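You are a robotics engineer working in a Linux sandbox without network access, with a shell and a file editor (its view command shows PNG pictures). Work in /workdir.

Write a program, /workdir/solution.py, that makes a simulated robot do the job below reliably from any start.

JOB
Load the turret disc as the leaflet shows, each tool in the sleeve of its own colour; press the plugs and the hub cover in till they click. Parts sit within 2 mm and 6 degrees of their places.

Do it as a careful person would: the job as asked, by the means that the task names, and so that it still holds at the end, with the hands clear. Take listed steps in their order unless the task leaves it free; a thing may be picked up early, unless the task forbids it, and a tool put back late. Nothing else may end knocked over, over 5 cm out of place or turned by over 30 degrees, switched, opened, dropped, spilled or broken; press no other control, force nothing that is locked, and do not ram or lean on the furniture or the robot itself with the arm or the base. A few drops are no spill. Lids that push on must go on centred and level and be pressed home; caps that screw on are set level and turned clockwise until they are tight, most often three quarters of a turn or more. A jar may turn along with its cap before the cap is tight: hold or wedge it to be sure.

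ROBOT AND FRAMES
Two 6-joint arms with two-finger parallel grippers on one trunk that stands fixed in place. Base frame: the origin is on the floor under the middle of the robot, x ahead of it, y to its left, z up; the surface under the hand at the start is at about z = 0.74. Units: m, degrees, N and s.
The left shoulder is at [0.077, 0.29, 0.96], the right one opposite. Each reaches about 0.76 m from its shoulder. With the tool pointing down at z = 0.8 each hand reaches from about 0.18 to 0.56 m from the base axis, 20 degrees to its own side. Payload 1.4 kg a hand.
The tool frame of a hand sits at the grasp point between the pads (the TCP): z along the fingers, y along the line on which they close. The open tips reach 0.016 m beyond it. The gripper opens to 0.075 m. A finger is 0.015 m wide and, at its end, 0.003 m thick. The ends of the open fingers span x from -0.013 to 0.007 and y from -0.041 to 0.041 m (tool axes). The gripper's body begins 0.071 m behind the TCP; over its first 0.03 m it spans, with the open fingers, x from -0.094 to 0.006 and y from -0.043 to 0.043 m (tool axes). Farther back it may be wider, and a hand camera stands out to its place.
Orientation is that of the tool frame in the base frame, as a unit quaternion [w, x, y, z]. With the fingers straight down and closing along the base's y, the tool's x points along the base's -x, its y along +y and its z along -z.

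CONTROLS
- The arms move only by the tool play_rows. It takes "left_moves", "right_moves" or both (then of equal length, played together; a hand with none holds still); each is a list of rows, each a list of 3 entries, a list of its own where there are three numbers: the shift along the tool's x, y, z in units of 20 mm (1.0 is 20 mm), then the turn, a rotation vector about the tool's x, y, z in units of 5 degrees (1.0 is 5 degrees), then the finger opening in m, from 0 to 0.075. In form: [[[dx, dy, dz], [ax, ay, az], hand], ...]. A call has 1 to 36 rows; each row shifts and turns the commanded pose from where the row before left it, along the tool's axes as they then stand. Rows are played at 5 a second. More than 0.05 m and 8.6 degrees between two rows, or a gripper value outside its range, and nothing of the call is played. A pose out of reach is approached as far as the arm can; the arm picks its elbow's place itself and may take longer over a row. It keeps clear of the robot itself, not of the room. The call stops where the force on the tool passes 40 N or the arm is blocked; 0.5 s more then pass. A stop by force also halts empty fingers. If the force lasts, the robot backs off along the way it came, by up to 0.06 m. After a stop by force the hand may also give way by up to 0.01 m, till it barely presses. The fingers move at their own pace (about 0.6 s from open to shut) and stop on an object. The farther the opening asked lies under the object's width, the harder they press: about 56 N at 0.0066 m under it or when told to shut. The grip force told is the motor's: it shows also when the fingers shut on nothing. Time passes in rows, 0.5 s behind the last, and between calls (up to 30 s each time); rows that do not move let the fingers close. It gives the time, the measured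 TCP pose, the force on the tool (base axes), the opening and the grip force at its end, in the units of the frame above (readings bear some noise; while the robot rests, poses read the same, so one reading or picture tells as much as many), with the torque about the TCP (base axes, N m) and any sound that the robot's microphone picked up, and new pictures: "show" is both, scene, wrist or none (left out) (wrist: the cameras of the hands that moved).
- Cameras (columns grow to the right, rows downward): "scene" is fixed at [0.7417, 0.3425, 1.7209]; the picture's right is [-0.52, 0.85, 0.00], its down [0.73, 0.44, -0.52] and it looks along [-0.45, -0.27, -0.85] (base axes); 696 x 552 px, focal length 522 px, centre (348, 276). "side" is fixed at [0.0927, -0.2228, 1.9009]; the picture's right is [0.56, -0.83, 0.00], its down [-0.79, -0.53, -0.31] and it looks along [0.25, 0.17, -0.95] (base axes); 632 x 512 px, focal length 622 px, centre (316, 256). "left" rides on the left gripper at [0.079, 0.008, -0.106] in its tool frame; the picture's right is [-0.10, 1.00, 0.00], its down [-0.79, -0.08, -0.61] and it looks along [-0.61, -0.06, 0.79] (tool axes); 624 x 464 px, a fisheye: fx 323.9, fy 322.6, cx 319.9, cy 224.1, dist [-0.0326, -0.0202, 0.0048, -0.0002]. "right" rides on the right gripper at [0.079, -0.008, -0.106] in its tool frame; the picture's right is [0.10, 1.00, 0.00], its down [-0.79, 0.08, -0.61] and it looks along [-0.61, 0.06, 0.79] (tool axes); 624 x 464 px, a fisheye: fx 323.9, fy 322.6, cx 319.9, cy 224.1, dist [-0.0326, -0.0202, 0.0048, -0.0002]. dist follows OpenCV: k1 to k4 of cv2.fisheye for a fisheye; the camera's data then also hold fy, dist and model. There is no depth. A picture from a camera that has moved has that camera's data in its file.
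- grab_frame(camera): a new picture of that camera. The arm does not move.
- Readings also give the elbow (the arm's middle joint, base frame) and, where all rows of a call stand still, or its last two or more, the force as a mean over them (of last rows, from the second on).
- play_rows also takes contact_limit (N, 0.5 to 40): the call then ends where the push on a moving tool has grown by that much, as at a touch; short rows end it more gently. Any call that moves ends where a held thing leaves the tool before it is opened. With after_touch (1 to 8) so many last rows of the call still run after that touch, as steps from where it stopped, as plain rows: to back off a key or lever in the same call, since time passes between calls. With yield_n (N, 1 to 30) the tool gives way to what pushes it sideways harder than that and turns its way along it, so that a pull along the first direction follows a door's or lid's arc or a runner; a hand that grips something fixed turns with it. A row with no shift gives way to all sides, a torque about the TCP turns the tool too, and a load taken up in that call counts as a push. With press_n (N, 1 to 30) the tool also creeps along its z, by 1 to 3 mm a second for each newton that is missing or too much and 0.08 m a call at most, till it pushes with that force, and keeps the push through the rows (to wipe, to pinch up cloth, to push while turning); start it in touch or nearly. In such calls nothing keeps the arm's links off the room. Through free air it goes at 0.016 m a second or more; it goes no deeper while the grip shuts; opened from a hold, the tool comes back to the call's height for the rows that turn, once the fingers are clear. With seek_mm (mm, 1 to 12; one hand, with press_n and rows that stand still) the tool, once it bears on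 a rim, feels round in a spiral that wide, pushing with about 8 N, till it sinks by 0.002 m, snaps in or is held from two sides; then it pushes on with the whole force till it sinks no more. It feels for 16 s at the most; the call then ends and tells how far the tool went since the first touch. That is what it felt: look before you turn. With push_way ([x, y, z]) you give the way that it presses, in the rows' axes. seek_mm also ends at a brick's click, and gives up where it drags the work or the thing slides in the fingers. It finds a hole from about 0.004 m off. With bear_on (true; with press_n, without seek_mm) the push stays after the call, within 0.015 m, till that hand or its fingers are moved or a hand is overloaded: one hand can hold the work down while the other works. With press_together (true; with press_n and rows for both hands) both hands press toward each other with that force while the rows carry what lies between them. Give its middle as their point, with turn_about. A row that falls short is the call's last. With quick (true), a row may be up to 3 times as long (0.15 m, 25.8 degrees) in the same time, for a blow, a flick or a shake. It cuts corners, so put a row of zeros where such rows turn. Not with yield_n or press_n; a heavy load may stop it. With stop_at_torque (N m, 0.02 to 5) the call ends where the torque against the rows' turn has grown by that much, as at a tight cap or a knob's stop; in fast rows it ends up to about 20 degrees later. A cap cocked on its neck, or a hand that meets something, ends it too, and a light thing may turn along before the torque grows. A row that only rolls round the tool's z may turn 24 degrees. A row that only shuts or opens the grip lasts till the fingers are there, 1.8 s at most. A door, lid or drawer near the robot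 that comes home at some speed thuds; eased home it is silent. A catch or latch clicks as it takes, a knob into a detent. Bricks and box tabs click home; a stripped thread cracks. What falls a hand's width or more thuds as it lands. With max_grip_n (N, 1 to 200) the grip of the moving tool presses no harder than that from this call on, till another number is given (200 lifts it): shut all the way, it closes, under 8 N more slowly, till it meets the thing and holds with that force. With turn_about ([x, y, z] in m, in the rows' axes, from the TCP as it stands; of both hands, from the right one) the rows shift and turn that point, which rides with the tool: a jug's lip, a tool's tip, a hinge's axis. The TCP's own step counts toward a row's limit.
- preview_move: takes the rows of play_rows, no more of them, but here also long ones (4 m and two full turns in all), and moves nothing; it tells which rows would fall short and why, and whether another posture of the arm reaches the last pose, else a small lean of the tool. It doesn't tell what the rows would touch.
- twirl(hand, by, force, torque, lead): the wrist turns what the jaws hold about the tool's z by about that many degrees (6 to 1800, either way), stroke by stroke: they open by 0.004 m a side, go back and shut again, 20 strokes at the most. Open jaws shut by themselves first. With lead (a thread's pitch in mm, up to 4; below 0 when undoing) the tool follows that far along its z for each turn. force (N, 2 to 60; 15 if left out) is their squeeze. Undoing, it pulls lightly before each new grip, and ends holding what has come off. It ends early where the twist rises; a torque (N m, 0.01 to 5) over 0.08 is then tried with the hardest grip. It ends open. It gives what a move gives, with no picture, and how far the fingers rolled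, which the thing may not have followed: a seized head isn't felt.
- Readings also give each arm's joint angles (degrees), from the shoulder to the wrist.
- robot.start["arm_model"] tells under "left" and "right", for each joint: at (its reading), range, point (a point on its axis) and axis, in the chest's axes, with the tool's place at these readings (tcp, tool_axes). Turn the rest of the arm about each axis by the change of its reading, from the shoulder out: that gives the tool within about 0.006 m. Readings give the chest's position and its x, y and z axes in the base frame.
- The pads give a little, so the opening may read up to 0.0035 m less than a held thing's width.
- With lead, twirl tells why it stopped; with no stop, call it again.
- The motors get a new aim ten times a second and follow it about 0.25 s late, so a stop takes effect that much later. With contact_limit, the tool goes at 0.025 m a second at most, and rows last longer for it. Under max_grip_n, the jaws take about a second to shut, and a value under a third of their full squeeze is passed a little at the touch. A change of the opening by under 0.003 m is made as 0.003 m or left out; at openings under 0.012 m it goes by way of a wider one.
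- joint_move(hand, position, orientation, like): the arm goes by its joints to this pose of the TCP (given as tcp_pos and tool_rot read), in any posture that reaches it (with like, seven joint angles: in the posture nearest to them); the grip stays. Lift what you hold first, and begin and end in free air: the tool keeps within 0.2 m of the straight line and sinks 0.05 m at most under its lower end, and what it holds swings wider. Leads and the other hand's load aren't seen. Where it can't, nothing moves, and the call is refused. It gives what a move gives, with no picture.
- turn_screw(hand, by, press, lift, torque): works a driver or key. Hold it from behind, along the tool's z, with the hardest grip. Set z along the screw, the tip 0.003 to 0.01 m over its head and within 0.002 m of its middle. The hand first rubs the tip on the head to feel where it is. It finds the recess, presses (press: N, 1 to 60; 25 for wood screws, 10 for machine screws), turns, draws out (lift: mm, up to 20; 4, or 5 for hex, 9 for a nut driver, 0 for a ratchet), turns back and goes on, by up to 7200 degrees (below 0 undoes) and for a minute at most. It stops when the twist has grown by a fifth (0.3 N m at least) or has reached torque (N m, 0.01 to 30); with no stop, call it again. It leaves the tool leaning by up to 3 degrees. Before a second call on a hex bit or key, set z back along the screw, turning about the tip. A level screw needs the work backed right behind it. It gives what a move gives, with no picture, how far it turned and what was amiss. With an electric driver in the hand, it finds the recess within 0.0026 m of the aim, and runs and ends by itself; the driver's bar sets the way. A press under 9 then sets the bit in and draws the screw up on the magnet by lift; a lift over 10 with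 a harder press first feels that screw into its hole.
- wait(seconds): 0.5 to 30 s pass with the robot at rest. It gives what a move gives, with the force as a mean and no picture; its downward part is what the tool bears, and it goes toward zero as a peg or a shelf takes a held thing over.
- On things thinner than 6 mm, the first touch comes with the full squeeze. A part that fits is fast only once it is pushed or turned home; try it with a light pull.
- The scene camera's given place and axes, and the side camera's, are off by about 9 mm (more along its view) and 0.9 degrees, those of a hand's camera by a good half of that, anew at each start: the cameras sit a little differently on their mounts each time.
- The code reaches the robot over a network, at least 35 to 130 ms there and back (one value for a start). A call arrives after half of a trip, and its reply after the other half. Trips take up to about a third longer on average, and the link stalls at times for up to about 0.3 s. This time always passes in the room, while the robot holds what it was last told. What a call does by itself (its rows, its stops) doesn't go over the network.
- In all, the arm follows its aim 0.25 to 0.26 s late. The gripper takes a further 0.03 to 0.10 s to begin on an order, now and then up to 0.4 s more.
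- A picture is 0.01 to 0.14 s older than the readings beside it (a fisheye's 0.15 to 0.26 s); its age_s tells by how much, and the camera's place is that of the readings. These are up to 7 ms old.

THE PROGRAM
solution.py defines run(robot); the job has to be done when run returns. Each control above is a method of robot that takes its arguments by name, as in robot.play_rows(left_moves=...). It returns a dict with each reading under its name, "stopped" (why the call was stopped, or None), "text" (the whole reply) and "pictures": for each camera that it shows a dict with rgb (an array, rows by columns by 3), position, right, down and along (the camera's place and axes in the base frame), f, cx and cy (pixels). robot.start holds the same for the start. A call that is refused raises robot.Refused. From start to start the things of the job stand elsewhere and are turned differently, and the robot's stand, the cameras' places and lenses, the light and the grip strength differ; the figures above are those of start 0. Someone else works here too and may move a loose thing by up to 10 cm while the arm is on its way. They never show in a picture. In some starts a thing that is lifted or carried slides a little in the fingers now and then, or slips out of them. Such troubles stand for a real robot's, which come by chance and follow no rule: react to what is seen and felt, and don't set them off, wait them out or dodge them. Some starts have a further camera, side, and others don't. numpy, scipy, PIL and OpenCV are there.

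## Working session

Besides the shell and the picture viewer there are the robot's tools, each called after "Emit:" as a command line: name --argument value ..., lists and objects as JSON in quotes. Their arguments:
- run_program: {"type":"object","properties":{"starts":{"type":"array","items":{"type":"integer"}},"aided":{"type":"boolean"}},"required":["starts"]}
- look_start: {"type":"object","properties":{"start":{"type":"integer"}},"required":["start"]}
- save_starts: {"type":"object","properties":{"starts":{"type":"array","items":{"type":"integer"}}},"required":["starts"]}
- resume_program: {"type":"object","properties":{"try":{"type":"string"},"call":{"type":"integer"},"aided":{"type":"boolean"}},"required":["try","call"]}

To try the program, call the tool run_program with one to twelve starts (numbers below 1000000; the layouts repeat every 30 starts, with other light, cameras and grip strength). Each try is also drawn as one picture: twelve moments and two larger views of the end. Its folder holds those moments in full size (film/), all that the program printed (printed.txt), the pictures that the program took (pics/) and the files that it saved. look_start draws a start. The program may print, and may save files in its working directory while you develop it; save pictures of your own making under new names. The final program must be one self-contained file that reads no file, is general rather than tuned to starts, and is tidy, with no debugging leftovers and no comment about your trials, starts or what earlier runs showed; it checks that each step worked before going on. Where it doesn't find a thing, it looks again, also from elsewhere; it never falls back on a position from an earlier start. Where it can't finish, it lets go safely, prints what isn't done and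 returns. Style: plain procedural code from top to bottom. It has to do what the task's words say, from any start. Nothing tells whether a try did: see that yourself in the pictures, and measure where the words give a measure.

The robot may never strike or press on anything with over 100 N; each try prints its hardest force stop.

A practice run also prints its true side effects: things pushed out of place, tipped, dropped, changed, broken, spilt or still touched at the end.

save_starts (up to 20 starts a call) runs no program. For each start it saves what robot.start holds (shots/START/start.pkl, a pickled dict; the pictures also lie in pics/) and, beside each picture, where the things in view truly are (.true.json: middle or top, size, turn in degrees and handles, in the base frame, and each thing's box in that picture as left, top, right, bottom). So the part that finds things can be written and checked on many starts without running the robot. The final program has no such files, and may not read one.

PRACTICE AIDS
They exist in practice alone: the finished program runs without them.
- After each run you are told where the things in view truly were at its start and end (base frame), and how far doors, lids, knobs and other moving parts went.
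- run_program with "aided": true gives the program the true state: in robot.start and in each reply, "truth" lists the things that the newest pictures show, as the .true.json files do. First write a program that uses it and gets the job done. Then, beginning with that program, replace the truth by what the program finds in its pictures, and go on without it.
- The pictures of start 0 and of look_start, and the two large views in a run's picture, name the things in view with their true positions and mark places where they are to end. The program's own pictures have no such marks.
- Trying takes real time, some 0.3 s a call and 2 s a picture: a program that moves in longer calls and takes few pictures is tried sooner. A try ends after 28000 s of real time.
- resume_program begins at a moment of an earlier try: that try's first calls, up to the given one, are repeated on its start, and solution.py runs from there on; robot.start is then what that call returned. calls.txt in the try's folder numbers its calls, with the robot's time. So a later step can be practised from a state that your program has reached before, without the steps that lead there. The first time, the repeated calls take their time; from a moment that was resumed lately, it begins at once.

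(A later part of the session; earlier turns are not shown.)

```bash
cd /workdir && cat src/j_look.py src/k_handle.py
```

```text
# ---------------------------------------------------------------- looking closely

def observe(job, arm, reply, afresh=False):
    """Corrects the hand's pose by the known things in a reply's picture, and returns the view."""
    view, held = seen_in(arm, reply), arm["held"]
    at_disc = np.linalg.norm((view["tool"] - job["disc"]["pose"])[:2, 3]) < 0.115
    marks = [job["disc"]] + [part for part in job["parts"] if part is not held and (part["done"] or not at_disc)]
    marks += [thing for thing in job["fixtures"] if thing["kind"] == "rack" and not at_disc]
    if held:
        held["pose"] = view["tool"] @ arm["grip"]
    moved = [dict(mark) for mark in marks]
    shift, reach = (0.004, 18) if afresh else (0.002, 9)
    result = fit(moved, [view], others(job, *marks), [shift] * 3 + [0.4 * DEG] * 3, reach, pose(view["tool"][:3, 3]))
    correction = marks[0]["pose"] @ inverse(moved[0]["pose"])
    note("  observe", mm(carry(correction, view["tool"][:3, 3]) - view["tool"][:3, 3]), deg(to_six(correction)[3:]), "%.2f %.0f" % (result["share"], result["amount"]))  #dev
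    if result["share"] < 0.5 and not afresh:
        arm["nudge"] = np.eye(4)
        return observe(job, arm, play(job, arm, [arm["command"]], True), True)
    if result["share"] > 0.35:
        arm["nudge"] = correction @ arm["nudge"]
    return keep_view(job, place_view(view, tool_now(arm)))  #dev
    return place_view(view, tool_now(arm))


def presence(job, part, views):
    """How well a part's colours show at its place, and how much of it is in sure sight, clear of the platform's edge."""
    return agreement(part, views, others(job, part) + [make_thing("platform", pose([0.015, 0, TABLE]))])


def confirm(job, part, views):
    """Refits a loose part to these pictures; tells whether it is there, as far as they show its place."""
    if presence(job, part, views)[1] < 0.2:
        note("  confirm", part["name"], "HIDDEN") if len(views) == 1 else 0  #dev
        return True
    trial = settle(dict(part), views, others(job, part), 12, 0.9)
    note("  confirm", part["name"], mm((trial["pose"] - part["pose"])[:3, 3]), "%.2f %.2f seen %.2f" % (trial["colours"], trial["share"], trial["seen"])) if len(views) == 1 or trial["rating"] < 0.8 else 0  #dev
    there = trial["colours"] > -0.1 and trial["share"] > 0.43
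    if there:
        part["pose"] = trial["pose"]
    return there


def moved_away(job, view):
    """The loose parts near the hand whose places are plainly empty, leaving out those that were doubted before."""
    near = [part for part in job["parts"] if np.linalg.norm((part["pose"] - view["tool"])[:2, 3]) < 0.17
            and not part["done"] and part["name"] not in job["doubted"]]
    gone = [part for part in near for colours, seen in [presence(job, part, [view])] if colours < -0.55 and seen > 0.4]
    job["doubted"] += [part["name"] for part in gone]
    return gone


def squared(grip, nominal):
    """The pads centre a part and square it, but leave it free to slide and to pivot between them."""
    shift = to_six(pose(-PAD) @ grip @ inverse(nominal) @ pose(PAD))
    return pose(PAD) @ from_six(shift * [1, 0, 1, 0, 1, 0]) @ pose(-PAD) @ nominal


def fit_in_hand(job, arm, view, grip, slide, pivot, reach):
    """Fits the held part to a picture, beginning from a grip; returns a rating and the grip found."""
    trial, scene = dict(arm["held"], pose=view["tool"] @ grip), others(job, arm["held"])
    along = trial["pose"][:3, 2]
    across = unit(np.cross(view["tool"][:3, 1], along))
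    frame = pose(carry(view["tool"], PAD), np.stack([across, np.cross(along, across), along], 1))
    for width in (reach, 4):
        result = fit([trial], [view], scene, [0.0012, 0.0004, slide, 0.4 * DEG, pivot * DEG, 0.4 * DEG], width, frame)
    return result["share"] + agreement(trial, [view], scene)[0] / 3, inverse(view["tool"]) @ trial["pose"]


def check_grip(job, arm, view):
    """Measures how the part sits in the fingers, where it may have slid down or pivoted."""
    part = arm["held"]
    rating, arm["grip"] = fit_in_hand(job, arm, view, arm["taken"], 0.0012, 1.5, 6)
    first = rating  #dev
    if rating < 0.75:
        slides = np.arange(0, part["shape"]["corners"][:, 2].max() - hold_of(part)["from top"], 0.006)
        trials = [fit_in_hand(job, arm, view, arm["taken"] @ pose(-slide * UP), 0.003, 5, 16) for slide in slides]
        better, grip = max(trials, key=lambda trial: trial[0])
        if better > rating + 0.1:
            rating, arm["grip"], arm["taken"] = better, grip, grip  #dev
            arm["grip"] = arm["taken"] = grip
    part["pose"] = view["tool"] @ arm["grip"]
    d = to_six(pose(-PAD) @ arm["grip"] @ inverse(arm["first"]) @ pose(PAD)); note("  grip", mm(d[:3]), deg(d[3:]), "%.2f" % first, "SLID %.2f" % rating if rating != first else "")  #dev


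def look_from(job, old):
    """Takes a new picture from where an earlier one was taken."""
    old["arm"]["opening"] = 0.075
    return observe(job, old["arm"], travel(job, old["arm"], old["tool"], True))


def search(job, place):
    """Takes new pictures, first round a place and then everywhere, till all the loose parts are known again."""
    for olds, low, high in ((nearest_views(job["views"], place, 5), place[:2] - 0.2, place[:2] + 0.2), (job["views"], *table_bounds(job))):
        views = [look_from(job, old) for old in sorted(olds, key=lambda view: view["arm"]["parked"])]
        for part in [part for part in job["parts"] if not part["done"]]:
            middle = carry(part["pose"], part["shape"]["middle"])
            near = nearest_views(views, middle, 4) if (middle[:2] > low).all() and (middle[:2] < high).all() else []
            if near and not confirm(job, part, near):
                forget(job, part)
        find_parts(job, views, low, high)
        note("  missing", missing_parts(job))  #dev
        if not missing_parts(job):
            return


def forget(job, part):
    note("LOST", part["name"]); mark_lost(job)  #dev
    job["parts"] = [each for each in job["parts"] if each is not part]


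def lose(job, part):
    forget(job, part)
    search(job, part["pose"][:3, 3])


# ---------------------------------------------------------------- taking and setting down

def refuse(plan):
    """Rules a plan's grasp out for as long as the part stays where it is."""
    plan["part"].setdefault("refused", np.zeros((2, len(LEANS), len(FACINGS))))[plan["choice"]] = np.inf


def opening_for(part, gap):
    return min(0.075, hold_of(part)["width"] + 2 * gap)


def over(part, grasp, spare=0.008):
    """A grasp's tool pose, raised till the fingertips pass over the part."""
    tool = part["pose"] @ grasp
    return raised(tool, heights(part["pose"], part["shape"]["corners"]).max() - heights(tool, FINGERTIP).min() + spare)


def way_out(job, arm):
    """A small step away from what stands close beside the part just taken, so that it does not catch as it rises."""
    tool, steps = tool_now(arm), np.concatenate([np.zeros((1, 3)), 0.005 * ring(8), 0.01 * ring(12)]) + 0.002 * UP
    points = np.concatenate([carry(held_pose(arm), arm["held"]["shape"]["corners"]) + 0.004 * UP, hand_points(arm, arm["joints"], tool, arm["width"])])
    best = np.minimum(clearance(relief(others(job, arm["held"])), points + steps[:, None]), 4).argmax()
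    note("  way out", mm(steps[best])) if best else 0  #dev
    return [pose(steps[best]) @ tool] if best else []


def come_over(job, plan, opening):
    """Brings the hand over a plan's part; tells whether that and its neighbours are still there, and else searches for them."""
    arm, part = plan["arm"], plan["part"]
    arm["opening"] = max(arm["opening"], opening)
    for move in (travel, glide):
        view = observe(job, arm, move(job, arm, over(part, plan["grasp"]), True))
        gone = moved_away(job, view) if confirm(job, part, [view]) else [part]
        if gone:
            lose(job, gone[0])
            return False
        arm["opening"] = opening
    return True


def come_down(job, plan):
    """Lowers the hand to a plan's pose at its part; tells whether it got there."""
    arm, tool = plan["arm"], plan["part"]["pose"] @ plan["grasp"]
    steer(job, arm, over(plan["part"], plan["grasp"]), within=0.0015)
    glide(job, arm, raised(tool, 0.001), pace=0.3)
    note("  down", mm(miss(arm, tool, PAD)))  #dev
    return np.linalg.norm(steer(job, arm, tool, within=0.0012)) < 0.005


def shove(job, plan):
    """Pushes a part a little way along, and finds it again."""
    arm, part = plan["arm"], plan["part"]
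    if come_over(job, plan, 0.0):
        start = part["pose"] @ plan["grasp"]
        for length in (SHOVE, SHOVE - 0.006) if come_down(job, plan) else ():
            glide(job, arm, pose(length * plan["way"]) @ start, pace=0.12)
            note("  shoved", mm(tool_now(arm)[:3, 3] - start[:3, 3]))  #dev
        lose(job, part)


def pick(job, plan):
    """Takes the planned part and lifts it free; tells whether that worked."""
    arm, part, grasp, opening = plan["arm"], plan["part"], plan["grasp"], opening_for(plan["part"], plan["gap"])
    if not come_over(job, plan, opening):
        return False
    if come_down(job, plan):
        set_opening(job, arm, 0)
    tool = part["pose"] @ grasp  #dev
    note("  shut", mm(miss(arm, tool, PAD)), "width %.1f" % (arm["width"] * 1000))  #dev
    if abs(arm["width"] + 0.001 - hold_of(part)["width"]) > 0.005:
        set_opening(job, arm, opening)
        refuse(plan)
        return False
    grip = squared(inverse(tool_now(arm)) @ part["pose"], inverse(grasp))
    arm.update(held=part, held_width=arm["width"], taken=grip, grip=grip)
    arm["first"] = grip  #dev
    part.pop("refused", None)
    for aside in way_out(job, arm):
        glide(job, arm, aside, pace=0.2)
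    glide(job, arm, raised(tool_now(arm), lift_of(part)), pace=0.3)
    return True


def held_pose(arm):
    return tool_now(arm) @ arm["grip"]


def holding(arm, place):
    """The tool pose that holds the part at this pose."""
    return place @ inverse(arm["grip"])


def let_go(job, arm, place):
    """Opens the hand with the part at this pose and draws back; returns a view of the part."""
    part = arm["held"]
    arm["trail"] = np.zeros(6)
    glide(job, arm, holding(arm, place))
    arm["held"], part["pose"] = None, place
    set_opening(job, arm, opening_for(part, GAPS[1]))
    return observe(job, arm, glide(job, arm, over(part, inverse(arm["grip"]), 0.018), True, 0.3))


def bring(job, arm, place):
    """Carries the held part to a pose, checking on the way how it sits in the fingers."""
    check_grip(job, arm, observe(job, arm, travel(job, arm, holding(arm, place), True)))
    glide(job, arm, holding(arm, raised(place, 0.005)))
    arm["trail"] = arm["command"] - arm["joints"]
    check_grip(job, arm, observe(job, arm, glide(job, arm, holding(arm, place), True)))


def set_down(job, arm, place):
    """Puts the held part on a free spot of the table."""
    part = arm["held"]
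    bring(job, arm, raised(place, 0.005))
    steer(job, arm, holding(arm, raised(place, 0.005)), arm["grip"][:3, 3], 0.0015)
    glide(job, arm, holding(arm, raised(place, -0.004)), pace=0.15)
    if not confirm(job, part, [let_go(job, arm, pose(above(arm, place) * [1, 1, 0]) @ place)]):
        lose(job, part)


def put_aside(job, arm):
    """Stands the held part on the free spot that is easiest to reach with the present grip."""
    maps = relief(others(job, arm["held"]))
    places = np.concatenate([spot @ spin(2, FACINGS) for spot in free_spots(job, maps, 14)])
    q = readings_for(arm, holding(arm, places))
    room = joint_room(arm, q)
    level = clearance(maps, hand_points(arm, q, holding(arm, places), arm["width"] + 2 * GAPS[0]))
    set_down(job, arm, places[np.argmax(np.minimum(room / (5 * DEG), level) - np.nan_to_num(np.abs(q[:, 4:]).sum(1)) / 4)])


# ---------------------------------------------------------------- putting in

HOVER = 0.004
PROBES = np.r_[np.zeros((2, 3)), 0.001 * ring(4), np.zeros((1, 3)), 0.0018 * ring(5, 0.6)]
PUSH_FITS = ("plug", "cover")


def above(arm, goal):
    """Where the held part's foot is from its goal."""
    return (held_pose(arm) - goal)[:3, 3]


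def has_sunk(arm, goal, by):
    """Whether the held part's foot is so deep in its bore."""
    return above(arm, goal)[2] < hold_of(arm["held"])["depth"] - by and np.linalg.norm(above(arm, goal)[:2]) < 0.009


def find_bore(job, arm, goal):
    """Dips the held part at its bore till its foot is in; tells whether it is."""
    depth, bias = hold_of(arm["held"])["depth"], np.zeros(3)
    for probe in PROBES:
        rim = pose(bias + probe + depth * UP) @ goal
        if np.linalg.norm(steer(job, arm, holding(arm, raised(rim, HOVER)), arm["grip"][:3, 3]) * [1, 1, 0.5]) > 0.005:
            note("  BLOCKED", mm(above(arm, rim)))  #dev
            return False
        before = above(arm, rim)  #dev
        glide(job, arm, holding(arm, raised(rim, -0.01)), pace=0.15)
        note("  dip", mm(before), mm(above(arm, goal) - depth * UP))  #dev
        if has_sunk(arm, goal, 0.0035):
            return True
        touch = pose(held_pose(arm)[:3, 3], goal[:3, :3])
        push(job, arm, [touch], 10)
        note("  push", mm(above(arm, goal) - depth * UP))  #dev
        if has_sunk(arm, goal, 0.0045):
            return True
        check_grip(job, arm, observe(job, arm, push(job, arm, [touch], 4, True)))
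        note("  seen", mm(above(arm, goal) - depth * UP))  #dev
        if has_sunk(arm, goal, 0.003):
            return True
        bias = np.clip(bias - 0.5 * (above(arm, goal) - probe) * [1, 1, 0], -0.002, 0.002)
        glide(job, arm, holding(arm, raised(rim, HOVER + 0.003)))
    return False


def slide_home(job, arm, goal):
    """Lowers a part that is in its bore; where it sticks, it is rocked and twisted under a light push."""
    depth = hold_of(arm["held"])["depth"]
    glide(job, arm, holding(arm, raised(goal, -0.005)), pace=0.25)
    for size in (1, 1.7, 2.5):
        note("  slide", mm(above(arm, goal)))  #dev
        if above(arm, goal)[2] < 0.002:
            break
        middle = pose([0, 0, (depth - above(arm, goal)[2]) / 2])
        turns = np.c_[np.zeros((9, 3)), np.r_[ring(8) * 1.5 + ring(8)[:, 1:2] * 3 * UP, [[0, 0, 0]]] * size * DEG]
        push(job, arm, raised(goal, above(arm, goal)[2] - 0.002) @ middle @ from_six(turns) @ inverse(middle), 3 + 3 * size)
        glide(job, arm, holding(arm, raised(goal, -0.005)), pace=0.25)
    return has_sunk(arm, goal, 0.012)


def press_home(job, arm, goal):
    """Presses the held part harder and harder till it clicks."""
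    for force in (14, 22, 30, 38, 46):
        if not job["clicked"]:
            push(job, arm, [goal], force)
            note("  press", force, mm(above(arm, goal)), job["clicked"])  #dev
    return job["clicked"]


def is_seated(job, part, view, goal):
    """Measures a part that was let go in its bore."""
    trials = []
    for place in (goal, part["pose"]):
        trial = dict(part, pose=place)
        for reach, spread in ((16, 0.006), (4, 0.002)):
            twist = 3 * DEG if part["kind"] == "holder" else 1e-4
            result = fit([trial], [view], others(job, part), [0.0005, 0.0005, spread, 0.5 * DEG, 0.5 * DEG, twist], reach)
        trials.append((result["share"], trial["pose"]))
    share, part["pose"] = max(trials, key=lambda trial: trial[0])
    off = to_six(inverse(goal) @ part["pose"])
    note("  seated?", mm(off[:3]), deg(off[3:]), "%.2f" % share, "%.2f" % agreement(part, [view], others(job, part))[0])  #dev
    return share > 0.45 and abs(off[2]) < 0.0025 and np.linalg.norm(off[:2]) < 0.002 and np.abs(off[3:]).max() < 5 * DEG


def put_in(job, arm, goal):
    """Puts the held part in its seat and lets go of it; tells whether it is home. A part that will not go in is put aside."""
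    part = arm["held"]
    for _ in range(2):
        bring(job, arm, raised(goal, hold_of(part)["depth"] + HOVER))
        job["clicked"] = False
        if find_bore(job, arm, goal) and (press_home if part["kind"] in PUSH_FITS else slide_home)(job, arm, goal):
            view = let_go(job, arm, raised(goal, 0 if job["clicked"] else max(0, above(arm, goal)[2])))
            return is_seated(job, part, view, goal)
        arm["trail"] = np.zeros(6)
        glide(job, arm, raised(tool_now(arm), hold_of(part)["depth"] + 0.015 - min(above(arm, goal)[2], hold_of(part)["depth"])), pace=0.3)
    put_aside(job, arm)
    return False
```

```bash
cd /workdir && cat src/l_job.py; cat dev.py; cat stub.py stub_drill.py build.sh lib.py
```

```text
# ---------------------------------------------------------------- the job

# The leaflet's steps, with the stations counted from 0; within each step the far stations come first.
STEPS = ([("cover", None)] + [("plug", station) for station in (5, 2, 7)] + [("holder", station) for station in (4, 3, 1, 6, 0)]
         + [(LABELS[station] + " sleeve", station) for station in (4, 3, 1, 6, 0)]
         + [(LABELS[station] + " tool", station) for station in (4, 6, 3, 0, 1)])


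def choose_plan(job, parts, seat=None):
    """The best plan that the robot allows for taking one of these parts to a seat, or else just aside; None if there is none."""
    for _ in range(40):
        plans = [plan_aside(job, part) if seat is None else plan_carry(job, part, seat) for part in parts]
        plan = min(plans, key=lambda plan: plan["cost"], default=None)
        if not plan or np.isinf(plan["cost"]):
            return None
        opening = opening_for(plan["part"], plan["gap"])
        if all(is_allowed(job, plan["arm"], place @ plan["grasp"], opening) for place in (plan["part"]["pose"], plan["goal"])):
            return plan
        note("  not allowed", describe(plan))  #dev
        refuse(plan)


def choose_shove(job, name):
    """The best shove that the robot allows for any loose part of this name, or None."""
    for plan in [plan for part in loose(job, name) for plan in plan_shoves(job, part)]:
        start = plan["part"]["pose"] @ plan["grasp"]
        if all(is_allowed(job, plan["arm"], pose(length * plan["way"]) @ start, 0.0) for length in (0, SHOVE)):
            return plan


def carry_out(job, plan):
    """Follows a plan; tells whether its part is home afterwards."""
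    arm, part = plan["arm"], plan["part"]
    try:
        if not pick(job, plan):
            return False
        if not plan["staged"]:
            return put_in(job, arm, plan["goal"])
        set_down(job, arm, plan["goal"])
    except Dropped:
        part["pose"], arm["held"] = held_pose(arm), None
        set_opening(job, arm, opening_for(part, GAPS[1]))
        lose(job, part)
    except job["robot"].Refused as e: note("REFUSED", e); refuse(plan); arm["held"] and put_aside(job, arm)  #dev
    except job["robot"].Refused:
        refuse(plan)
        if arm["held"]:
            put_aside(job, arm)
    return False


def fetch_early(job):
    """Stands aside the parts behind the disc that could not be reached when their turn comes."""
    for _ in range(3):
        plan = choose_plan(job, [part for part in loose(job) if distance(part["pose"], job["disc"]["pose"]) < 0.23 and gets_shut_in(job, part)])
        if not plan:
            break
        note("EARLY", plan["part"]["name"], describe(plan))  #dev
        carry_out(job, plan)


def next_plan(job, name, seat):
    """A plan for a part of this name or, where that is hard, for one that stands in its way; None if there is neither."""
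    plan = choose_plan(job, loose(job, name), seat)
    if plan and plan["cost"] < 16:
        return plan
    hindrances = [thing for part in loose(job, name) for thing in in_the_way(job, part, seat, plan["cost"] if plan else np.inf)]
    note("  in the way", [thing["name"] for thing in hindrances], describe(plan) if plan else "")  #dev
    return choose_plan(job, hindrances) or plan


def do_step(job, name, station):
    """Brings a part of this name home at a station; tells whether it is."""
    job["step"], seat, searches = (name, station), seat_of(job, name, station), 0
    fetch_early(job)
    for _ in range(20):
        plan = next_plan(job, name, seat)
        note("PLAN", plan["part"]["name"] if plan else name, station, describe(plan) if plan else "NONE")  #dev
        if plan:
            if carry_out(job, plan):
                plan["part"].update(done=True, pose=plan["goal"])
                return True
            continue
        plan = choose_shove(job, name)
        note("SHOVE", describe_shove(plan) if plan else "NONE")  #dev
        if plan:
            shove(job, plan)
        elif searches < 2:
            searches, doubtful = searches + 1, loose(job, name)
            for part in doubtful:
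                forget(job, part)
            search(job, (doubtful[0]["pose"] if doubtful else seat)[:3, 3])
        else:
            break
    return False


def survey(robot):
    """Looks round till the disc is found, then finds the parts. Returns what is known, or None if there is no disc."""
    job = dict(robot=robot, arms=[start_arm(robot.start, hand) for hand in HANDS], clicked=False, parts=[], doubted=[], step=None)
    job["views"] = first_look(job)
    if not learn_room(job, job["views"]):
        job["views"] += look_round(job, SECOND_ROUND)
        if not learn_room(job, job["views"]):
            return None
    find_parts(job, job["views"], *table_bounds(job))
    note("missing", missing_parts(job))  #dev
    return job


def clear_away(job):
    """Empties and parks both hands."""
    for arm in sorted(job["arms"], key=lambda arm: arm["parked"]):
        try:
            if arm["held"]:
                put_aside(job, arm)
            park(job, arm)
        except (Dropped, job["robot"].Refused):
            print("The", arm["hand"], "hand could not be cleared away.")


def run(robot):
    job, steps = survey(robot), list(STEPS)
    if not job:
        print("Nothing is done: the turret disc was not found.")
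        return
    try:
        while steps and do_step(job, *steps[0]):
            steps.pop(0)
    except (Dropped, robot.Refused) as error:
        print("Stopped:", repr(error))
    clear_away(job)
    print("Not done: " + ", ".join(name for name, _ in steps) if steps else "The turret disc is loaded.")
"""dev driver: exec'd after lib"""
from lib import *
import lib, os
STATE=dict(job=None,t0=time.time(),views=None,aided=None)
def mm(v): return '('+' '.join('%.1f'%(x*1000) for x in v)+')'
def deg(v): return '['+' '.join('%.1f'%(x/DEG) for x in v)+']'
def note(*a):
    j=STATE['job']; print(('%4d'%j['robot'].n) if j else '   -',*a,flush=True)
def note_reply(job,arm,r):
    STATE['job']=job; STATE['reply']=r; e=extra(r)
    if r.get('truth') and r['pictures']:
        T=r['truth']; T=T['things'] if isinstance(T,dict) else T
        STATE['truths']=(STATE.get('truths',[])+[(job['robot'].n,t) for t in T])[-300:]
    e=' | '.join(x for x in e.split(' | ') if not x.startswith(('pictures','picture','played','force, mean','left','right')) or 'reach' in x or 'short' in x)
    if r['stopped'] or 'heard' in e or 'reach' in r['text'] or 'short' in r['text']: note('    !',r['stopped'],e[:230])
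def true_state(thing):
    c=carry(thing['pose'],thing['shape']['middle'])
    T=[(n,t) for n,t in STATE.get('truths',[]) if TNAME.get(t['name'],t['name'].replace(' reducing',''))==thing['name'] and n>STATE.get('lost_at',0)]
    if not T: return ''
    n,t=min(T,key=lambda x:np.linalg.norm(np.array(x[1]['centre'])-c))
    return ' TRUE off %s tilt %s'%(mm(np.array(t['centre'])-c),t.get('tilt'))
def mark_lost(job): STATE['lost_at']=job['robot'].n
def keep_view(job,view):
    if STATE['views'] is not None: STATE['views'].append(dict(view,n=job['robot'].n,things=[dict(t) for t in everything(job)],live=everything(job),truth=STATE['reply'].get('truth')))
    return view
def describe(p):
    a=p['arm']; T=p['part']['pose']@p['grasp']; q0=readings_for(a,T)/DEG; q1=readings_for(a,p['goal']@p['grasp'])/DEG
    return '%s c%.1f lean%d j456 %d,%d,%d>%d,%d,%d gap%.0f at %s%s'%(a['hand'],p['cost'],round(LEANS[p['choice'][1]]/DEG),*q0[3:],*q1[3:],p['gap']*1000,mm(p['part']['pose'][:3,3]),' STAGED '+mm(p['goal'][:2,3]) if p['staged'] else '')
def describe_shove(p):
    a=p['arm']; T=p['part']['pose']@p['grasp']; q=readings_for(a,T)/DEG
    return '%s c%.1f way%d lean%d j3-6 %d,%d,%d,%d tip%s at %s'%(a['hand'],p['cost'],round(np.arctan2(p['way'][1],p['way'][0])/DEG),np.arccos(-T[2,2])/DEG,*q[2:],mm(carry(T,[0,0,0.0155])-carry(p['part']['pose'],p['part']['shape']['balance'])),mm(carry(p['part']['pose'],p['part']['shape']['balance'])))
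for _n in ('true_state','mark_lost','describe_shove','mm','deg','note','note_reply','keep_view','describe'): setattr(lib,_n,globals()[_n])
def save_job(job,path):
    j={k:v for k,v in job.items() if k not in('robot','candidates')}; j['n']=job['robot'].n
    class P(pickle.Pickler):
        def persistent_id(s,o):
            if isinstance(o,np.ndarray) and o.ndim==3 and o.shape[0]>400 or isinstance(o,dict) and 'solids' in o: return 0
    P(open(path,'wb')).dump(j)
def load_job(path,robot):
    class U(pickle.Unpickler):
        def persistent_load(s,i): return None
    job=U(open(path,'rb')).load(); job['robot']=robot; robot.n=job.pop('n'); STATE['job']=job
    for a in job['arms']:
        L=a['lens']; L['rays']=make_lens(dict(f=L['focal'][0],fy=L['focal'][1],cx=L['centre'][0],cy=L['centre'][1],dist=L['bend'][:-1][::-1],rgb=np.zeros((*L['valid'].shape,3),np.uint8)))['rays']
    for v in job['views']: v['hand']=gripper(v['tool'],v['width'])
    for t in everything(job): t['shape']=SHAPES[t['name']]
    return job
class SlimP(pickle.Pickler):
    def persistent_id(s,o):
        if isinstance(o,np.ndarray) and o.ndim==3 and o.shape[0]>400 or isinstance(o,dict) and 'solids' in o: return 0
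def dump_case(job,tag,views,**extra):
    """saves a job's state with some views, for offline work"""
    if not STATE.get('dump'): return
    j={k:v for k,v in job.items() if k not in('robot','candidates','views')}; j['n']=job['robot'].n
    j['views']=[dict(v,jpg=cv2.imencode('.jpg',v['rgb'],[1,97,cv2.IMWRITE_JPEG_SAMPLING_FACTOR,cv2.IMWRITE_JPEG_SAMPLING_FACTOR_444])[1]) for v in views]
    j.update(extra,truths=[t for n,t in STATE.get('truths',[]) if n>STATE.get('lost_at',0)])
    SlimP(open('%s%s_%04d.pkl'%(STATE['dump'],tag,j['n']),'wb')).dump(j)
def load_case(path):
    class R: pass
    job=load_job(path,R())
    for v in job['views']: v['rgb']=cv2.imdecode(v.pop('jpg'),cv2.IMREAD_COLOR)
    if 'thing' in job: job['thing']['shape']=SHAPES[job['thing']['name']]
    STATE.update(truths=[(1,t) for t in job['truths']],lost_at=0)
    return job
FIND=lib.find_parts
def find_and_dump(job,views,low,high):
    if job['parts'] and len(views)<12 or STATE.get('dump_all'): dump_case(job,'find',views,low=low,high=high)
    return FIND(job,views,low,high)
lib.find_parts=find_and_dump; lib.dump_case=dump_case
TRAVEL=lib.travel
def drill(job,arm,tool,*a,**k):
    """recovery drill: lets go of the held part on the way"""
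    rng=STATE.get('drill')
    if rng and arm['held']:
        STATE['drill']=None; now=tool_now(arm)
        if rng.random()<0.75: glide(job,arm,raised(now,rng.uniform(0.03,0.075)),pace=0.6)
        else: TRAVEL(job,arm,now@from_six(to_six(inverse(now)@tool)*rng.uniform(0.15,0.7)))
        note('DRILL',arm['held']['name'],mm(held_pose(arm)[:3,3]))
        arm['opening']=arm['width']+0.004; glide(job,arm,raised(tool_now(arm),0.025),pace=0.25); raise Dropped
    return TRAVEL(job,arm,tool,*a,**k)
lib.travel=drill
def drive(robot,resume=None,upto=99,drops=0):
    """resume=(checkpoint file, step index)"""
    step=lib.do_step; count=[0]
    def do_step(job,name,station):
        k=count[0]; count[0]+=1
        if resume and k<resume[1] or k>=upto: return True
        if not isinstance(robot,Replay): save_job(job,'ck%02d.pkl'%k)
        note('STEP',k,name,station,'sim %.0f real %.0f cpu %.0f'%(STATE.get('reply',{}).get('time',0),time.time()-STATE['t0'],time.process_time()))
        if not drops: return step(job,name,station)
        if station in job.setdefault('failed',[]): return True
        rng=np.random.default_rng([k,int(job['disc']['pose'][0,3]*1e7)]); STATE['drill']=rng if rng.random()<drops else None
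        if not step(job,name,station): note('FAILED',name,station); job['failed'].append(station)
        return True
    lib.do_step=do_step
    if resume: lib.survey=lambda r: load_job(resume[0],r)
    try: lib.run(robot)
    except EOFError: pass
    except Exception:
        import traceback; traceback.print_exc(file=sys.stdout)
    note('END sim %.0f real %.0f cpu %.0f'%(STATE.get('reply',{}).get('time',0),time.time()-STATE['t0'],time.process_time()))
def live(robot,**kw):
    STATE['dump']='./'; sys.stdout=open('out.txt','w',buffering=1); drive(Log(robot),**kw)
class Replay:
    """plays back a log; n0 = call count at which the log began"""
    def __init__(s,run,n0=0,stop=10**9):
        s.f=open('/workdir/runs/%s/log.pkl'%run,'rb'); s.start=s.next()[2]; s.n=n0; s.at=n0; s.stop=stop; s.Refused=KeyError
    def next(s,decode=True):
        n,kw,r=pickle.load(s.f)
        for p in r['pictures'].values() if decode else (): p['rgb']=cv2.imdecode(p.pop('png'),cv2.IMREAD_COLOR)
        return n,kw,r
    def __getattr__(s,name):
        def f(**kw):
            if s.n>=s.stop: raise EOFError
            while s.at<s.n: s.next(False); s.at+=1
            n,k,r=s.next(); s.n+=1; s.at+=1
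            if n!=name or k.get('show')!=kw.get('show'): print('REPLAY DIVERGED',s.n); raise EOFError
            return r
        return f
import sys; sys.path.insert(0,'/workdir')
import dev
def run(robot): dev.live(robot)
import sys; sys.path.insert(0,'/workdir')
import dev
def run(robot): dev.live(robot,drops=0.7)
#!/bin/bash
# concatenates the production pieces
cd /workdir
{ [ -f src/head.txt ] && cat src/head.txt; cat src/[a-z]_*.py; } | grep -v '#dev$' > ${1:-solution.py}
python -c "import ast,sys; ast.parse(open('${1:-solution.py}').read())" && wc -l ${1:-solution.py}
import sys,glob,json,pickle,time
sys.path.insert(0,'/workdir')
from rb import load, Log, extra
from plot import grid, panel
for _f in sorted(glob.glob('/workdir/'+__import__('os').environ.get('SRC','src')+'/[a-z]_*.py')): exec(compile(open(_f).read(),_f,'exec'))
np.set_printoptions(precision=3,suppress=True,linewidth=200)
TNAME={'tool holder':'holder','spotting drill':'red tool','twist drill':'blue tool','reamer':'green tool','countersink':'white tool','bar stop':'orange tool','blanking plug':'plug'}
def truth(s):
    out=[]
    for t in json.load(open('/workdir/shots/%d/pics/000_scene.true.json'%(s%30)))['things']:
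        n=TNAME.get(t['name'],t['name'].replace(' reducing',''))
        out.append(dict(make_thing(n,pose([*t['centre'][:2],t['foot_top_z'][0]])@spin(2,t['yaw']*DEG)),tilt=t['tilt']))
    return out
def overlay(view,things,S=2,box=None,cols=None,gain=1.0):
    """draws class borders of the model on the picture (turned upright); box in picture px"""
    x0,y0,x1,y1=box or (0,0,624,464)
    at=np.stack(np.meshgrid((np.arange((x1-x0)*S)+0.5)/S-0.5+x0,(np.arange((y1-y0)*S)+0.5)/S-0.5+y0),-1)
    im=np.clip(cv2.remap(view['rgb'],at.astype(np.float32),None,cv2.INTER_CUBIC)*gain,0,255).astype(np.uint8)
    for t in things:
        f=t['shape']; P=carry(t['pose'],f['points']); eye=view['camera'][:3,3]
        fr=np.einsum('nkc,nc->nk',f['faces']@t['pose'][:3,:3].T,eye-P)>0
        m=(fr[:,0]!=fr[:,1])|(fr.all(1)&((f['faces'][:,0]*f['faces'][:,1]).sum(1)<0.9)); P=P[m]
        d,_,_=trace(eye,unit(P-eye),things); P=P[d>np.linalg.norm(P-eye,axis=1)-0.0006]
        for u in (pixels(view,P)-[x0,y0]+0.5)*S-0.5:
            if abs(u).max()<5000: cv2.circle(im,tuple(np.round(u*16).astype(int)),12,(0,255,255) if t['name'] in('finger','palm') else (255,0,255),-1,cv2.LINE_AA,4)
    return im[::-1,::-1].copy()
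def label(im,t): cv2.putText(im,str(t),(3,12),0,0.42,(255,255,0)); return im
def showfit(view,things,others,S=3,pad=25,gain=1.0,box=None):
    """green: matched edge found; magenta: model point unmatched"""
    P=np.concatenate([pixels(view,carry(t['pose'],t['shape']['corners'])) for t in things]) if box is None else None
    x0,y0,x1,y1=box or (max(0,int(P[:,0].min()-pad)),max(0,int(P[:,1].min()-pad)),min(624,int(P[:,0].max()+pad)),min(464,int(P[:,1].max()+pad)))
    if x1-x0<4 or y1-y0<4: return np.zeros((20,20,3),np.uint8)
    im=np.clip(cv2.resize(view['rgb'][y0:y1,x0:x1],None,fx=S,fy=S,interpolation=cv2.INTER_CUBIC)*gain,0,255).astype(np.uint8)
    f=find_edges(view,things,[t for t in others+view['hand'] if not any(t is u for u in things)],3)
    if f:
        p,a,w,off,sc=f; near=(sc*np.exp(-0.5*(off/0.8)**2)).sum(1)
        for u,n in zip((pixels(view,p)-[x0,y0]+0.5)*S-0.5,near): cv2.circle(im,tuple(np.round(u*16).astype(int)),14,(0,255,0) if n>0.2 else (255,0,255),-1,cv2.LINE_AA,4)
    return im[::-1,::-1].copy()
def replay(run):
    """job with views from a logged run (uncalibrated)"""
    L=load('/workdir/runs/'+run); st=L[0][2]
    if 'arm_model' not in st: raise Exception('resumed run')
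    job=dict(arms=[start_arm(st,h) for h in HANDS],views=[])
    for i,(n,kw,r) in enumerate(L):
        if 'left_tcp_pos' not in r: continue
        for a in job['arms']:
            if i: take_readings(a,r)
            if a['hand'] in r['pictures']: job['views'].append(dict(make_view(a,r['pictures'][a['hand']]),i=i))
    for a in job['arms']:
        vs=[v for v in job['views'] if v['arm'] is a]; balance(vs)
    return job
def replace_views(job):
    for v in job['views']: place_view(v,modelled_tool(v['arm'],v['joints'],v['slack'],v['arm']['tune']))
def fix_errors(job):
    for a in job['arms']:
        for q,s,seen,wh in a['fixes']:
            e=to_six(seen@inverse(modelled_tool(a,q,s,a['tune'])@camera_mount(a,a['tune']))@job['disc']['pose']); yield a['hand'][0],np.r_[e[:3]*1000,e[3:]/DEG],np.linalg.norm(wh@e)

def calibrated(run):
    job=replay(run); V=job['views']
    for a in job['arms']: note_fingers([v for v in V if v['arm'] is a][:4])
    for v in V:
        d=spot_disc(v)
        if d: job['disc']=d
    calibrate(job); replace_views(job); return job
def aligned_truth(job,s):
    T=truth(s); A=[];B=[]
    for p in job['parts']:
        c=[t for t in T if t['name']==p['name']]
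        if c:
            t=min(c,key=lambda t:np.linalg.norm(t['pose'][:2,3]-p['pose'][:2,3]))
            if np.linalg.norm(t['pose'][:2,3]-p['pose'][:2,3])<0.03: A.append(t['pose'][:2,3]);B.append(p['pose'][:2,3])
    A=np.array(A);B=np.array(B); a=(A-A.mean(0))@[1,1j]; b=(B-B.mean(0))@[1,1j]; th=np.angle((b*a.conj()).sum())
    M=pose([*B.mean(0),0])@spin(2,th)@pose([*-A.mean(0),0])
    return [dict(t,pose=M@t['pose']) for t in T]
```

```bash
cd /workdir && cat t66.py t65.py t64.py t63.py; ls ds ds2; cat plot.py; cat rb.py | head -60; df -h . | tail -1; free -m
```

```text
"""re-evaluates saved searches"""
from t64 import *
import io,contextlib
from mksearch import load_find
for f in sys.argv[1:]:
    if 'ds/' in f: job,V,low,high=load_find(f); STATE['truths']=[]; was=[D(c) for c in job['after'][len(job['parts']):]]
    else: job=load_case(f); V,low,high=job['views'],job['low'],job['high']; was=''
    t=time.time(); n=len(job['parts'])
    with contextlib.redirect_stdout(io.StringIO()): FIND(job,V,low,high)
    print(f[-16:-4],len(V),'%.0fs'%(time.time()-t),[D(c)+true_state(c) for c in job['parts'][n:]],'MISSING '+str(missing_parts(job)) if missing_parts(job) else '',was,flush=True)
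from t64 import *
ims=[]
for f,name,c in (('33_find_1169','green tool',(0.314,-0.166,0.79)),('35_find_4551','green tool',(0.275,-0.217,0.79)),('45_find_0177','plug',(0.405,0.438,0.753)),('31_find_0694','white sleeve',(0.643,0.027,0.755))):
    job=load_case('ds2/%s.pkl'%f); V=job['views']; c=np.array(c)
    chart=make_chart(V,everything(job),job['low'],job['high']); g,m=marking(name)
    P=colour_peaks(chart,g,np.ptp(m[:,0])); print(f,[mm(p) for p in P[:5]])
    job['candidates']=[]; job['parts']+=[make_thing(n,pose([2,2,0])) for n in missing_parts(job) if n!=name]; FIND(job,V,job['low'],job['high'])
    C=sorted([c for c in job['candidates'] if c['name']==name],key=lambda c:-c['rating'])
    for x in C[:3]: print('  ',D(x))
    if name!='green tool': ims+=crops(V,c,C[:1],n=4)
grid(ims,4)
from dev import *
def crops(V,place,things=(),n=3,R=45,S=3):
    out=[]
    for v in nearest_views(V,np.array(place),n)[::-1]:
        u=pixels(v,np.array(place)).astype(int); x,y=np.clip(u[0],R,624-R),np.clip(u[1],R,464-R)
        out.append(overlay(v,list(things),S,(x-R,y-R,x+R,y+R),gain=1.3))
    return out
def D(c): return '%s %s t%.0f h%.0f r%.2f s%.2f'%(c['name'],mm(carry(c['pose'],c['shape']['middle'])),slant(c['pose'])/DEG,(np.arctan2(c['pose'][1,2],c['pose'][0,2]) if np.sin(slant(c['pose']))>0.1 else heading(c['pose']))/DEG,c['rating'],c['share'])
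if __name__=='__main__':
  ims=[]
  for f,name in (('33_find_1169','green tool'),('35_find_4551','green tool')):
    job=load_case('ds2/%s.pkl'%f); V=job['views']; T=[t for t in job['truths'] if t['name']=='reamer']; print(T[-1:])
    job['candidates']=[]; FIND(job,V,job['low'],job['high'])
    for c in sorted([c for c in job['candidates'] if c['name']==name],key=lambda c:-c['rating'])[:3]: print(D(c))
    ims+=crops(V,T[-1]['centre'],n=4)
  grid(ims,4)
from rp import *
run,k,stop=sys.argv[1],int(sys.argv[2]),int(sys.argv[3]); STATE.update(dump='ds2/%s_'%run[-2:],dump_all=True)
rp(run,k,stop,quiet=True,drops=0.7)
ds:
027_start13.pkl
find_028_start19_290.pkl
find_028_start19_383.pkl
find_028_start19_499.pkl
find_028_start20_33.pkl
find_028_start22_163.pkl
find_028_start22_316.pkl
find_028_start22_337.pkl
find_028_start22_343.pkl
find_028_start22_364.pkl
find_028_start22_373.pkl
find_028_start22_394.pkl
find_028_start22_400.pkl
find_028_start22_421.pkl
find_028_start24_118.pkl
find_028_start24_123.pkl
find_028_start24_33.pkl
find_028_start25_142.pkl
find_028_start26_124.pkl
find_028_start26_216.pkl
find_028_start26_372.pkl
find_028_start26_382.pkl
find_028_start26_388.pkl
find_028_start26_394.pkl

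ds2:
31_find_0694.pkl
33_find_1169.pkl
35_find_4469.pkl
35_find_4490.pkl
35_find_4551.pkl
41_find_0544.pkl
45_find_0133.pkl
45_find_0156.pkl
45_find_0177.pkl
58_find_6617.pkl
import numpy as np, cv2
COL=[(200,0,0),(0,140,0),(0,0,220),(200,120,0),(160,0,160),(0,150,150),(0,0,0)]
def panel(series,title='',W=300,H=220,lim=None,line=False):
    im=np.full((H,W,3),255,np.uint8); X=np.concatenate([s[0] for s in series]); Y=np.concatenate([s[1] for s in series])
    x0,x1,y0,y1=lim or (np.nanmin(X),np.nanmax(X)+1e-9,np.nanmin(Y),np.nanmax(Y)+1e-9)
    f=lambda x,y:(int(8+(x-x0)/(x1-x0)*(W-16)),int(H-8-(y-y0)/(y1-y0)*(H-28)))
    cv2.line(im,f(x0,0),f(x1,0),(200,200,200)); cv2.line(im,f(0,y0),f(0,y1),(200,200,200)); cv2.rectangle(im,(0,0),(W-1,H-1),(150,150,150))
    for k,(x,y) in enumerate(series):
        p=[f(a,b) for a,b in zip(x,y) if np.isfinite(a+b)]
        for q in p: cv2.circle(im,q,2,COL[k%7],-1)
        if line: cv2.polylines(im,[np.array(p)],False,COL[k%7])
    cv2.putText(im,'%s x%.3g..%.3g y%.3g..%.3g'%(title,x0,x1,y0,y1),(3,13),0,0.36,(0,0,0)); return im
def grid(ims,cols,out='/workdir/v/m.png'):
    H=max(i.shape[0] for i in ims);W=max(i.shape[1] for i in ims); o=np.zeros((H*((len(ims)+cols-1)//cols),W*min(cols,len(ims)),3),np.uint8)
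    for k,i in enumerate(ims): o[k//cols*H:k//cols*H+i.shape[0],k%cols*W:k%cols*W+i.shape[1]]=i
    cv2.imwrite(out,o[...,::-1])
import numpy as np, os, sys, time, pickle
from scipy.spatial.transform import Rotation as Rot
np.set_printoptions(precision=4,suppress=True,linewidth=200)
def R_of(q): return Rot.from_quat([q[1],q[2],q[3],q[0]]).as_matrix()
DOWN=np.diag([-1.,1.,-1.])
def Rz(d): return Rot.from_euler('z',d,degrees=True).as_matrix()
def Ry(d): return Rot.from_euler('y',d,degrees=True).as_matrix()
def Rx(d): return Rot.from_euler('x',d,degrees=True).as_matrix()
def rows_to(p0,R0,p1,R1,w,step=0.03,ang=7):
    rv=Rot.from_matrix(R0.T@R1).as_rotvec()
    n=int(max(1,np.ceil(np.linalg.norm(p1-p0)/step),np.ceil(np.degrees(np.linalg.norm(rv))/ang)))
    rows=[];R=R0
    for i in range(n):
        rows.append([list(R.T@(p1-p0)/n/0.02),list(np.degrees(rv)/n/5),w]); R=R@Rot.from_rotvec(rv/n).as_matrix()
    return rows
STD=('time','chest','left_','right_','left joints','right joints')
def extra(r): return ' | '.join(l for l in r['text'].split('\n') if not l.startswith(STD))
class Log:
    def __init__(s,robot):
        s.r=robot; s.start=robot.start; s.Refused=robot.Refused; s.f=open('log.pkl','wb'); s.n=0; s.dump('start',{},robot.start)
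    def dump(s,name,kw,r):
        import cv2
        q=dict(r); q['pictures']={c:{**{k:v for k,v in p.items() if k!='rgb'},'png':cv2.imencode('.png',p['rgb'])[1]} for c,p in r.get('pictures',{}).items()}
        pickle.dump((name,kw,q),s.f); s.f.flush()
    def __getattr__(s,name):
        def f(**kw):
            r=getattr(s.r,name)(**kw); s.n+=1; s.dump(name,kw,r); return r
        return f
def load(path):
    import cv2
    out=[]
    with open(path+'/log.pkl','rb') as f:
        while True:
            try: n,kw,r=pickle.load(f)
            except EOFError: break
            for p in r['pictures'].values(): p['rgb']=cv2.imdecode(p.pop('png'),cv2.IMREAD_COLOR)
            out.append((n,kw,r))
    return out
class Arms:
    def __init__(s,robot):
        s.r=robot; st=robot.start
        s.cmd={h:(np.array(st[h+'_tcp_pos']),R_of(st[h+'_tool_rot'])) for h in('left','right')}
        s.w={h:min(0.075,st[h+'_width']) for h in s.cmd}
    def go(s,h,p,R=None,w=None,show='none',still=2,step=0.03,quiet=False,**kw):
        p=np.array(p,float); R=s.cmd[h][1] if R is None else R; w=s.w[h] if w is None else w
        rows=rows_to(*s.cmd[h],p,R,w,step)
        r=s.r.play_rows(**{h+'_moves':rows+[[[0,0,0],[0,0,0],w]]*still},show=show,**kw)
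        s.cmd[h]=(p,R); s.w[h]=w
        if not quiet: s.say(h,r)
        return r
    def say(s,h,r):
        p,R=s.cmd[h]
        print(s.r.n,h,p,'err',np.round((np.array(r[h+'_tcp_pos'])-p)*1000,1),np.round(np.degrees(Rot.from_matrix(R_of(r[h+'_tool_rot'])@R.T).as_rotvec()),2),r[h+'_force'],r[h+'_width'],r[h+'_gripper_force'],r['stopped'],r['time'],extra(r))
/dev/vda        252G  8.5G   73G  11% /
               total        used        free      shared  buff/cache   available
Mem:            3984         302        3742          13         127        3682
Swap:              0           0           0
```

```bash
cd /workdir && export OMP_NUM_THREADS=1 OPENBLAS_NUM_THREADS=1 && ./build.sh && grep -n "note\b\|note(\|mm(\|dump" solution.py | head; sed -i 's/make_thing(n,pose(\[2,2,0\]))/make_thing(n,pose([-0.2,0.9,0]))/' t65.py; (nohup python t65.py > v/t65.txt 2>&1; nohup python t66.py ds/find_*.pkl > v/t66.txt 2>&1 ) > /dev/null 2>&1 &
```

```text
1826 solution.py
```

Emit:
run_program --starts '[100,107]'

```text
start 100: the program ran to its end; ended at 1152 s after 625 calls; force stops 0; side effects: none; picture: runs/032_start100/film.png
truly, at the start (base frame, m): tool holder middle [0.265, 0.161, 0.775], turned -99.0 degrees; red reducing sleeve middle [0.587, 0.068, 0.758], turned 16.0 degrees; spotting drill middle [0.498, -0.318, 0.786], turned -88.0 degrees; tool holder middle [0.62, 0.43, 0.775], turned -107.0 degrees; blue reducing sleeve middle [0.36, -0.377, 0.758], turned 73.0 degrees; twist drill middle [0.493, -0.157, 0.798], turned -88.0 degrees; tool holder middle [0.318, 0.35, 0.775], turned 59.0 degrees; green reducing sleeve middle [0.535, -0.15, 0.758], turned 43.0 degrees; reamer middle [0.496, -0.265, 0.794], turned -88.0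 degrees; tool holder middle [0.256, 0.525, 0.775], turned -86.0 degrees; white reducing sleeve middle [0.549, -0.031, 0.758], turned -61.0 degrees; countersink middle [0.242, 0.049, 0.782], turned -35.0 degrees; tool holder middle [0.378, 0.579, 0.775], turned 40.0 degrees; orange reducing sleeve middle [0.389, -0.1, 0.758], turned -169.0 degrees; bar stop middle [0.318, -0.075, 0.778], turned 160.0 degrees; blanking plug middle [0.606, 0.338, 0.753], turned -71.0 degrees
truly, at the end (base frame, m): tool holder middle [0.37, 0.04, 0.799], turned -135.0 degrees; red reducing sleeve middle [0.345, 0.1, 0.826], turned 2.0 degrees; spotting drill middle [0.345, 0.1, 0.849], turned -28.0 degrees; tool holder middle [0.345, 0.1, 0.799], turned 180.0 degrees; blue reducing sleeve middle [0.37, 0.04, 0.826], turned 134.0 degrees; twist drill middle [0.369, 0.04, 0.86], turned -62.0 degrees; tool holder middle [0.49, 0.04, 0.799], turned -45.0 degrees; green reducing sleeve middle [0.49, 0.04, 0.826], turned 119.0 degrees; reamer middle [0.49, 0.04, 0.856], turned -45.0 degrees; tool holder middle [0.43, 0.185, 0.799], turned 90.0 degrees; white reducing sleeve middle [0.515, 0.1, 0.826], turned -104.0 degrees; countersink middle [0.514, 0.1, 0.848], turned -3.0 degrees; tool holder middle [0.515, 0.1, 0.799], turned -1.0 degrees; orange reducing sleeve middle [0.43, 0.185, 0.826], turned 177.0 degrees; bar stop middle [0.43, 0.185, 0.844], turned -153.0 degrees; blanking plug middle [0.37, 0.16, 0.802], turned -100.0 degrees
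The turret disc is loaded.

start 107: the program ran to its end; ended at 1061 s after 583 calls; force stops 0; side effects: none; picture: runs/032_start107/film.png
truly, at the start (base frame, m): tool holder middle [0.272, -0.113, 0.775], turned -153.0 degrees; red reducing sleeve middle [0.25, -0.485, 0.758], turned -132.0 degrees; spotting drill middle [0.467, -0.623, 0.786], turned -93.0 degrees; tool holder middle [0.324, 0.076, 0.775], turned 79.0 degrees; blue reducing sleeve middle [0.312, -0.474, 0.758], turned 130.0 degrees; twist drill middle [0.476, -0.461, 0.798], turned -93.0 degrees; tool holder middle [0.4, 0.258, 0.775], turned 4.0 degrees; green reducing sleeve middle [0.549, -0.587, 0.758], turned 122.0 degrees; reamer middle [0.47, -0.569, 0.794], turned -93.0 degrees; tool holder middle [0.648, 0.143, 0.775], turned 137.0 degrees; white reducing sleeve middle [0.363, -0.584, 0.758], turned -94.0 degrees; countersink middle [0.454, -0.343, 0.782], turned -58.0 degrees; tool holder middle [0.284, 0.198, 0.775], turned 174.0 degrees; orange reducing sleeve middle [0.509, -0.669, 0.758], turned 166.0 degrees; bar stop middle [0.567, -0.397, 0.778], turned 107.0 degrees; blanking plug middle [0.609, -0.265, 0.753], turned -52.0 degrees
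truly, at the end (base frame, m): tool holder middle [0.515, -0.2, 0.799], turned -1.0 degrees; red reducing sleeve middle [0.345, -0.2, 0.826], turned -73.0 degrees; spotting drill middle [0.345, -0.2, 0.849], turned -44.0 degrees; tool holder middle [0.345, -0.2, 0.799], turned 180.0 degrees; blue reducing sleeve middle [0.37, -0.26, 0.826], turned 174.0 degrees; twist drill middle [0.37, -0.26, 0.86], turned -60.0 degrees; tool holder middle [0.49, -0.26, 0.799], turned -45.0 degrees; green reducing sleeve middle [0.49, -0.26, 0.826], turned 166.0 degrees; reamer middle [0.49, -0.26, 0.856], turned -44.0 degrees; tool holder middle [0.43, -0.115, 0.799], turned 90.0 degrees; white reducing sleeve middle [0.515, -0.2, 0.826], turned -63.0 degrees; countersink middle [0.515, -0.2, 0.848], turned 46.0 degrees; tool holder middle [0.37, -0.26, 0.799], turned -135.0 degrees; orange reducing sleeve middle [0.43, -0.115, 0.826], turned -134.0 degrees; bar stop middle [0.43, -0.115, 0.844], turned 151.0 degrees; blanking plug middle [0.49, -0.14, 0.802], turned -23.0 degrees
The turret disc is loaded.
```

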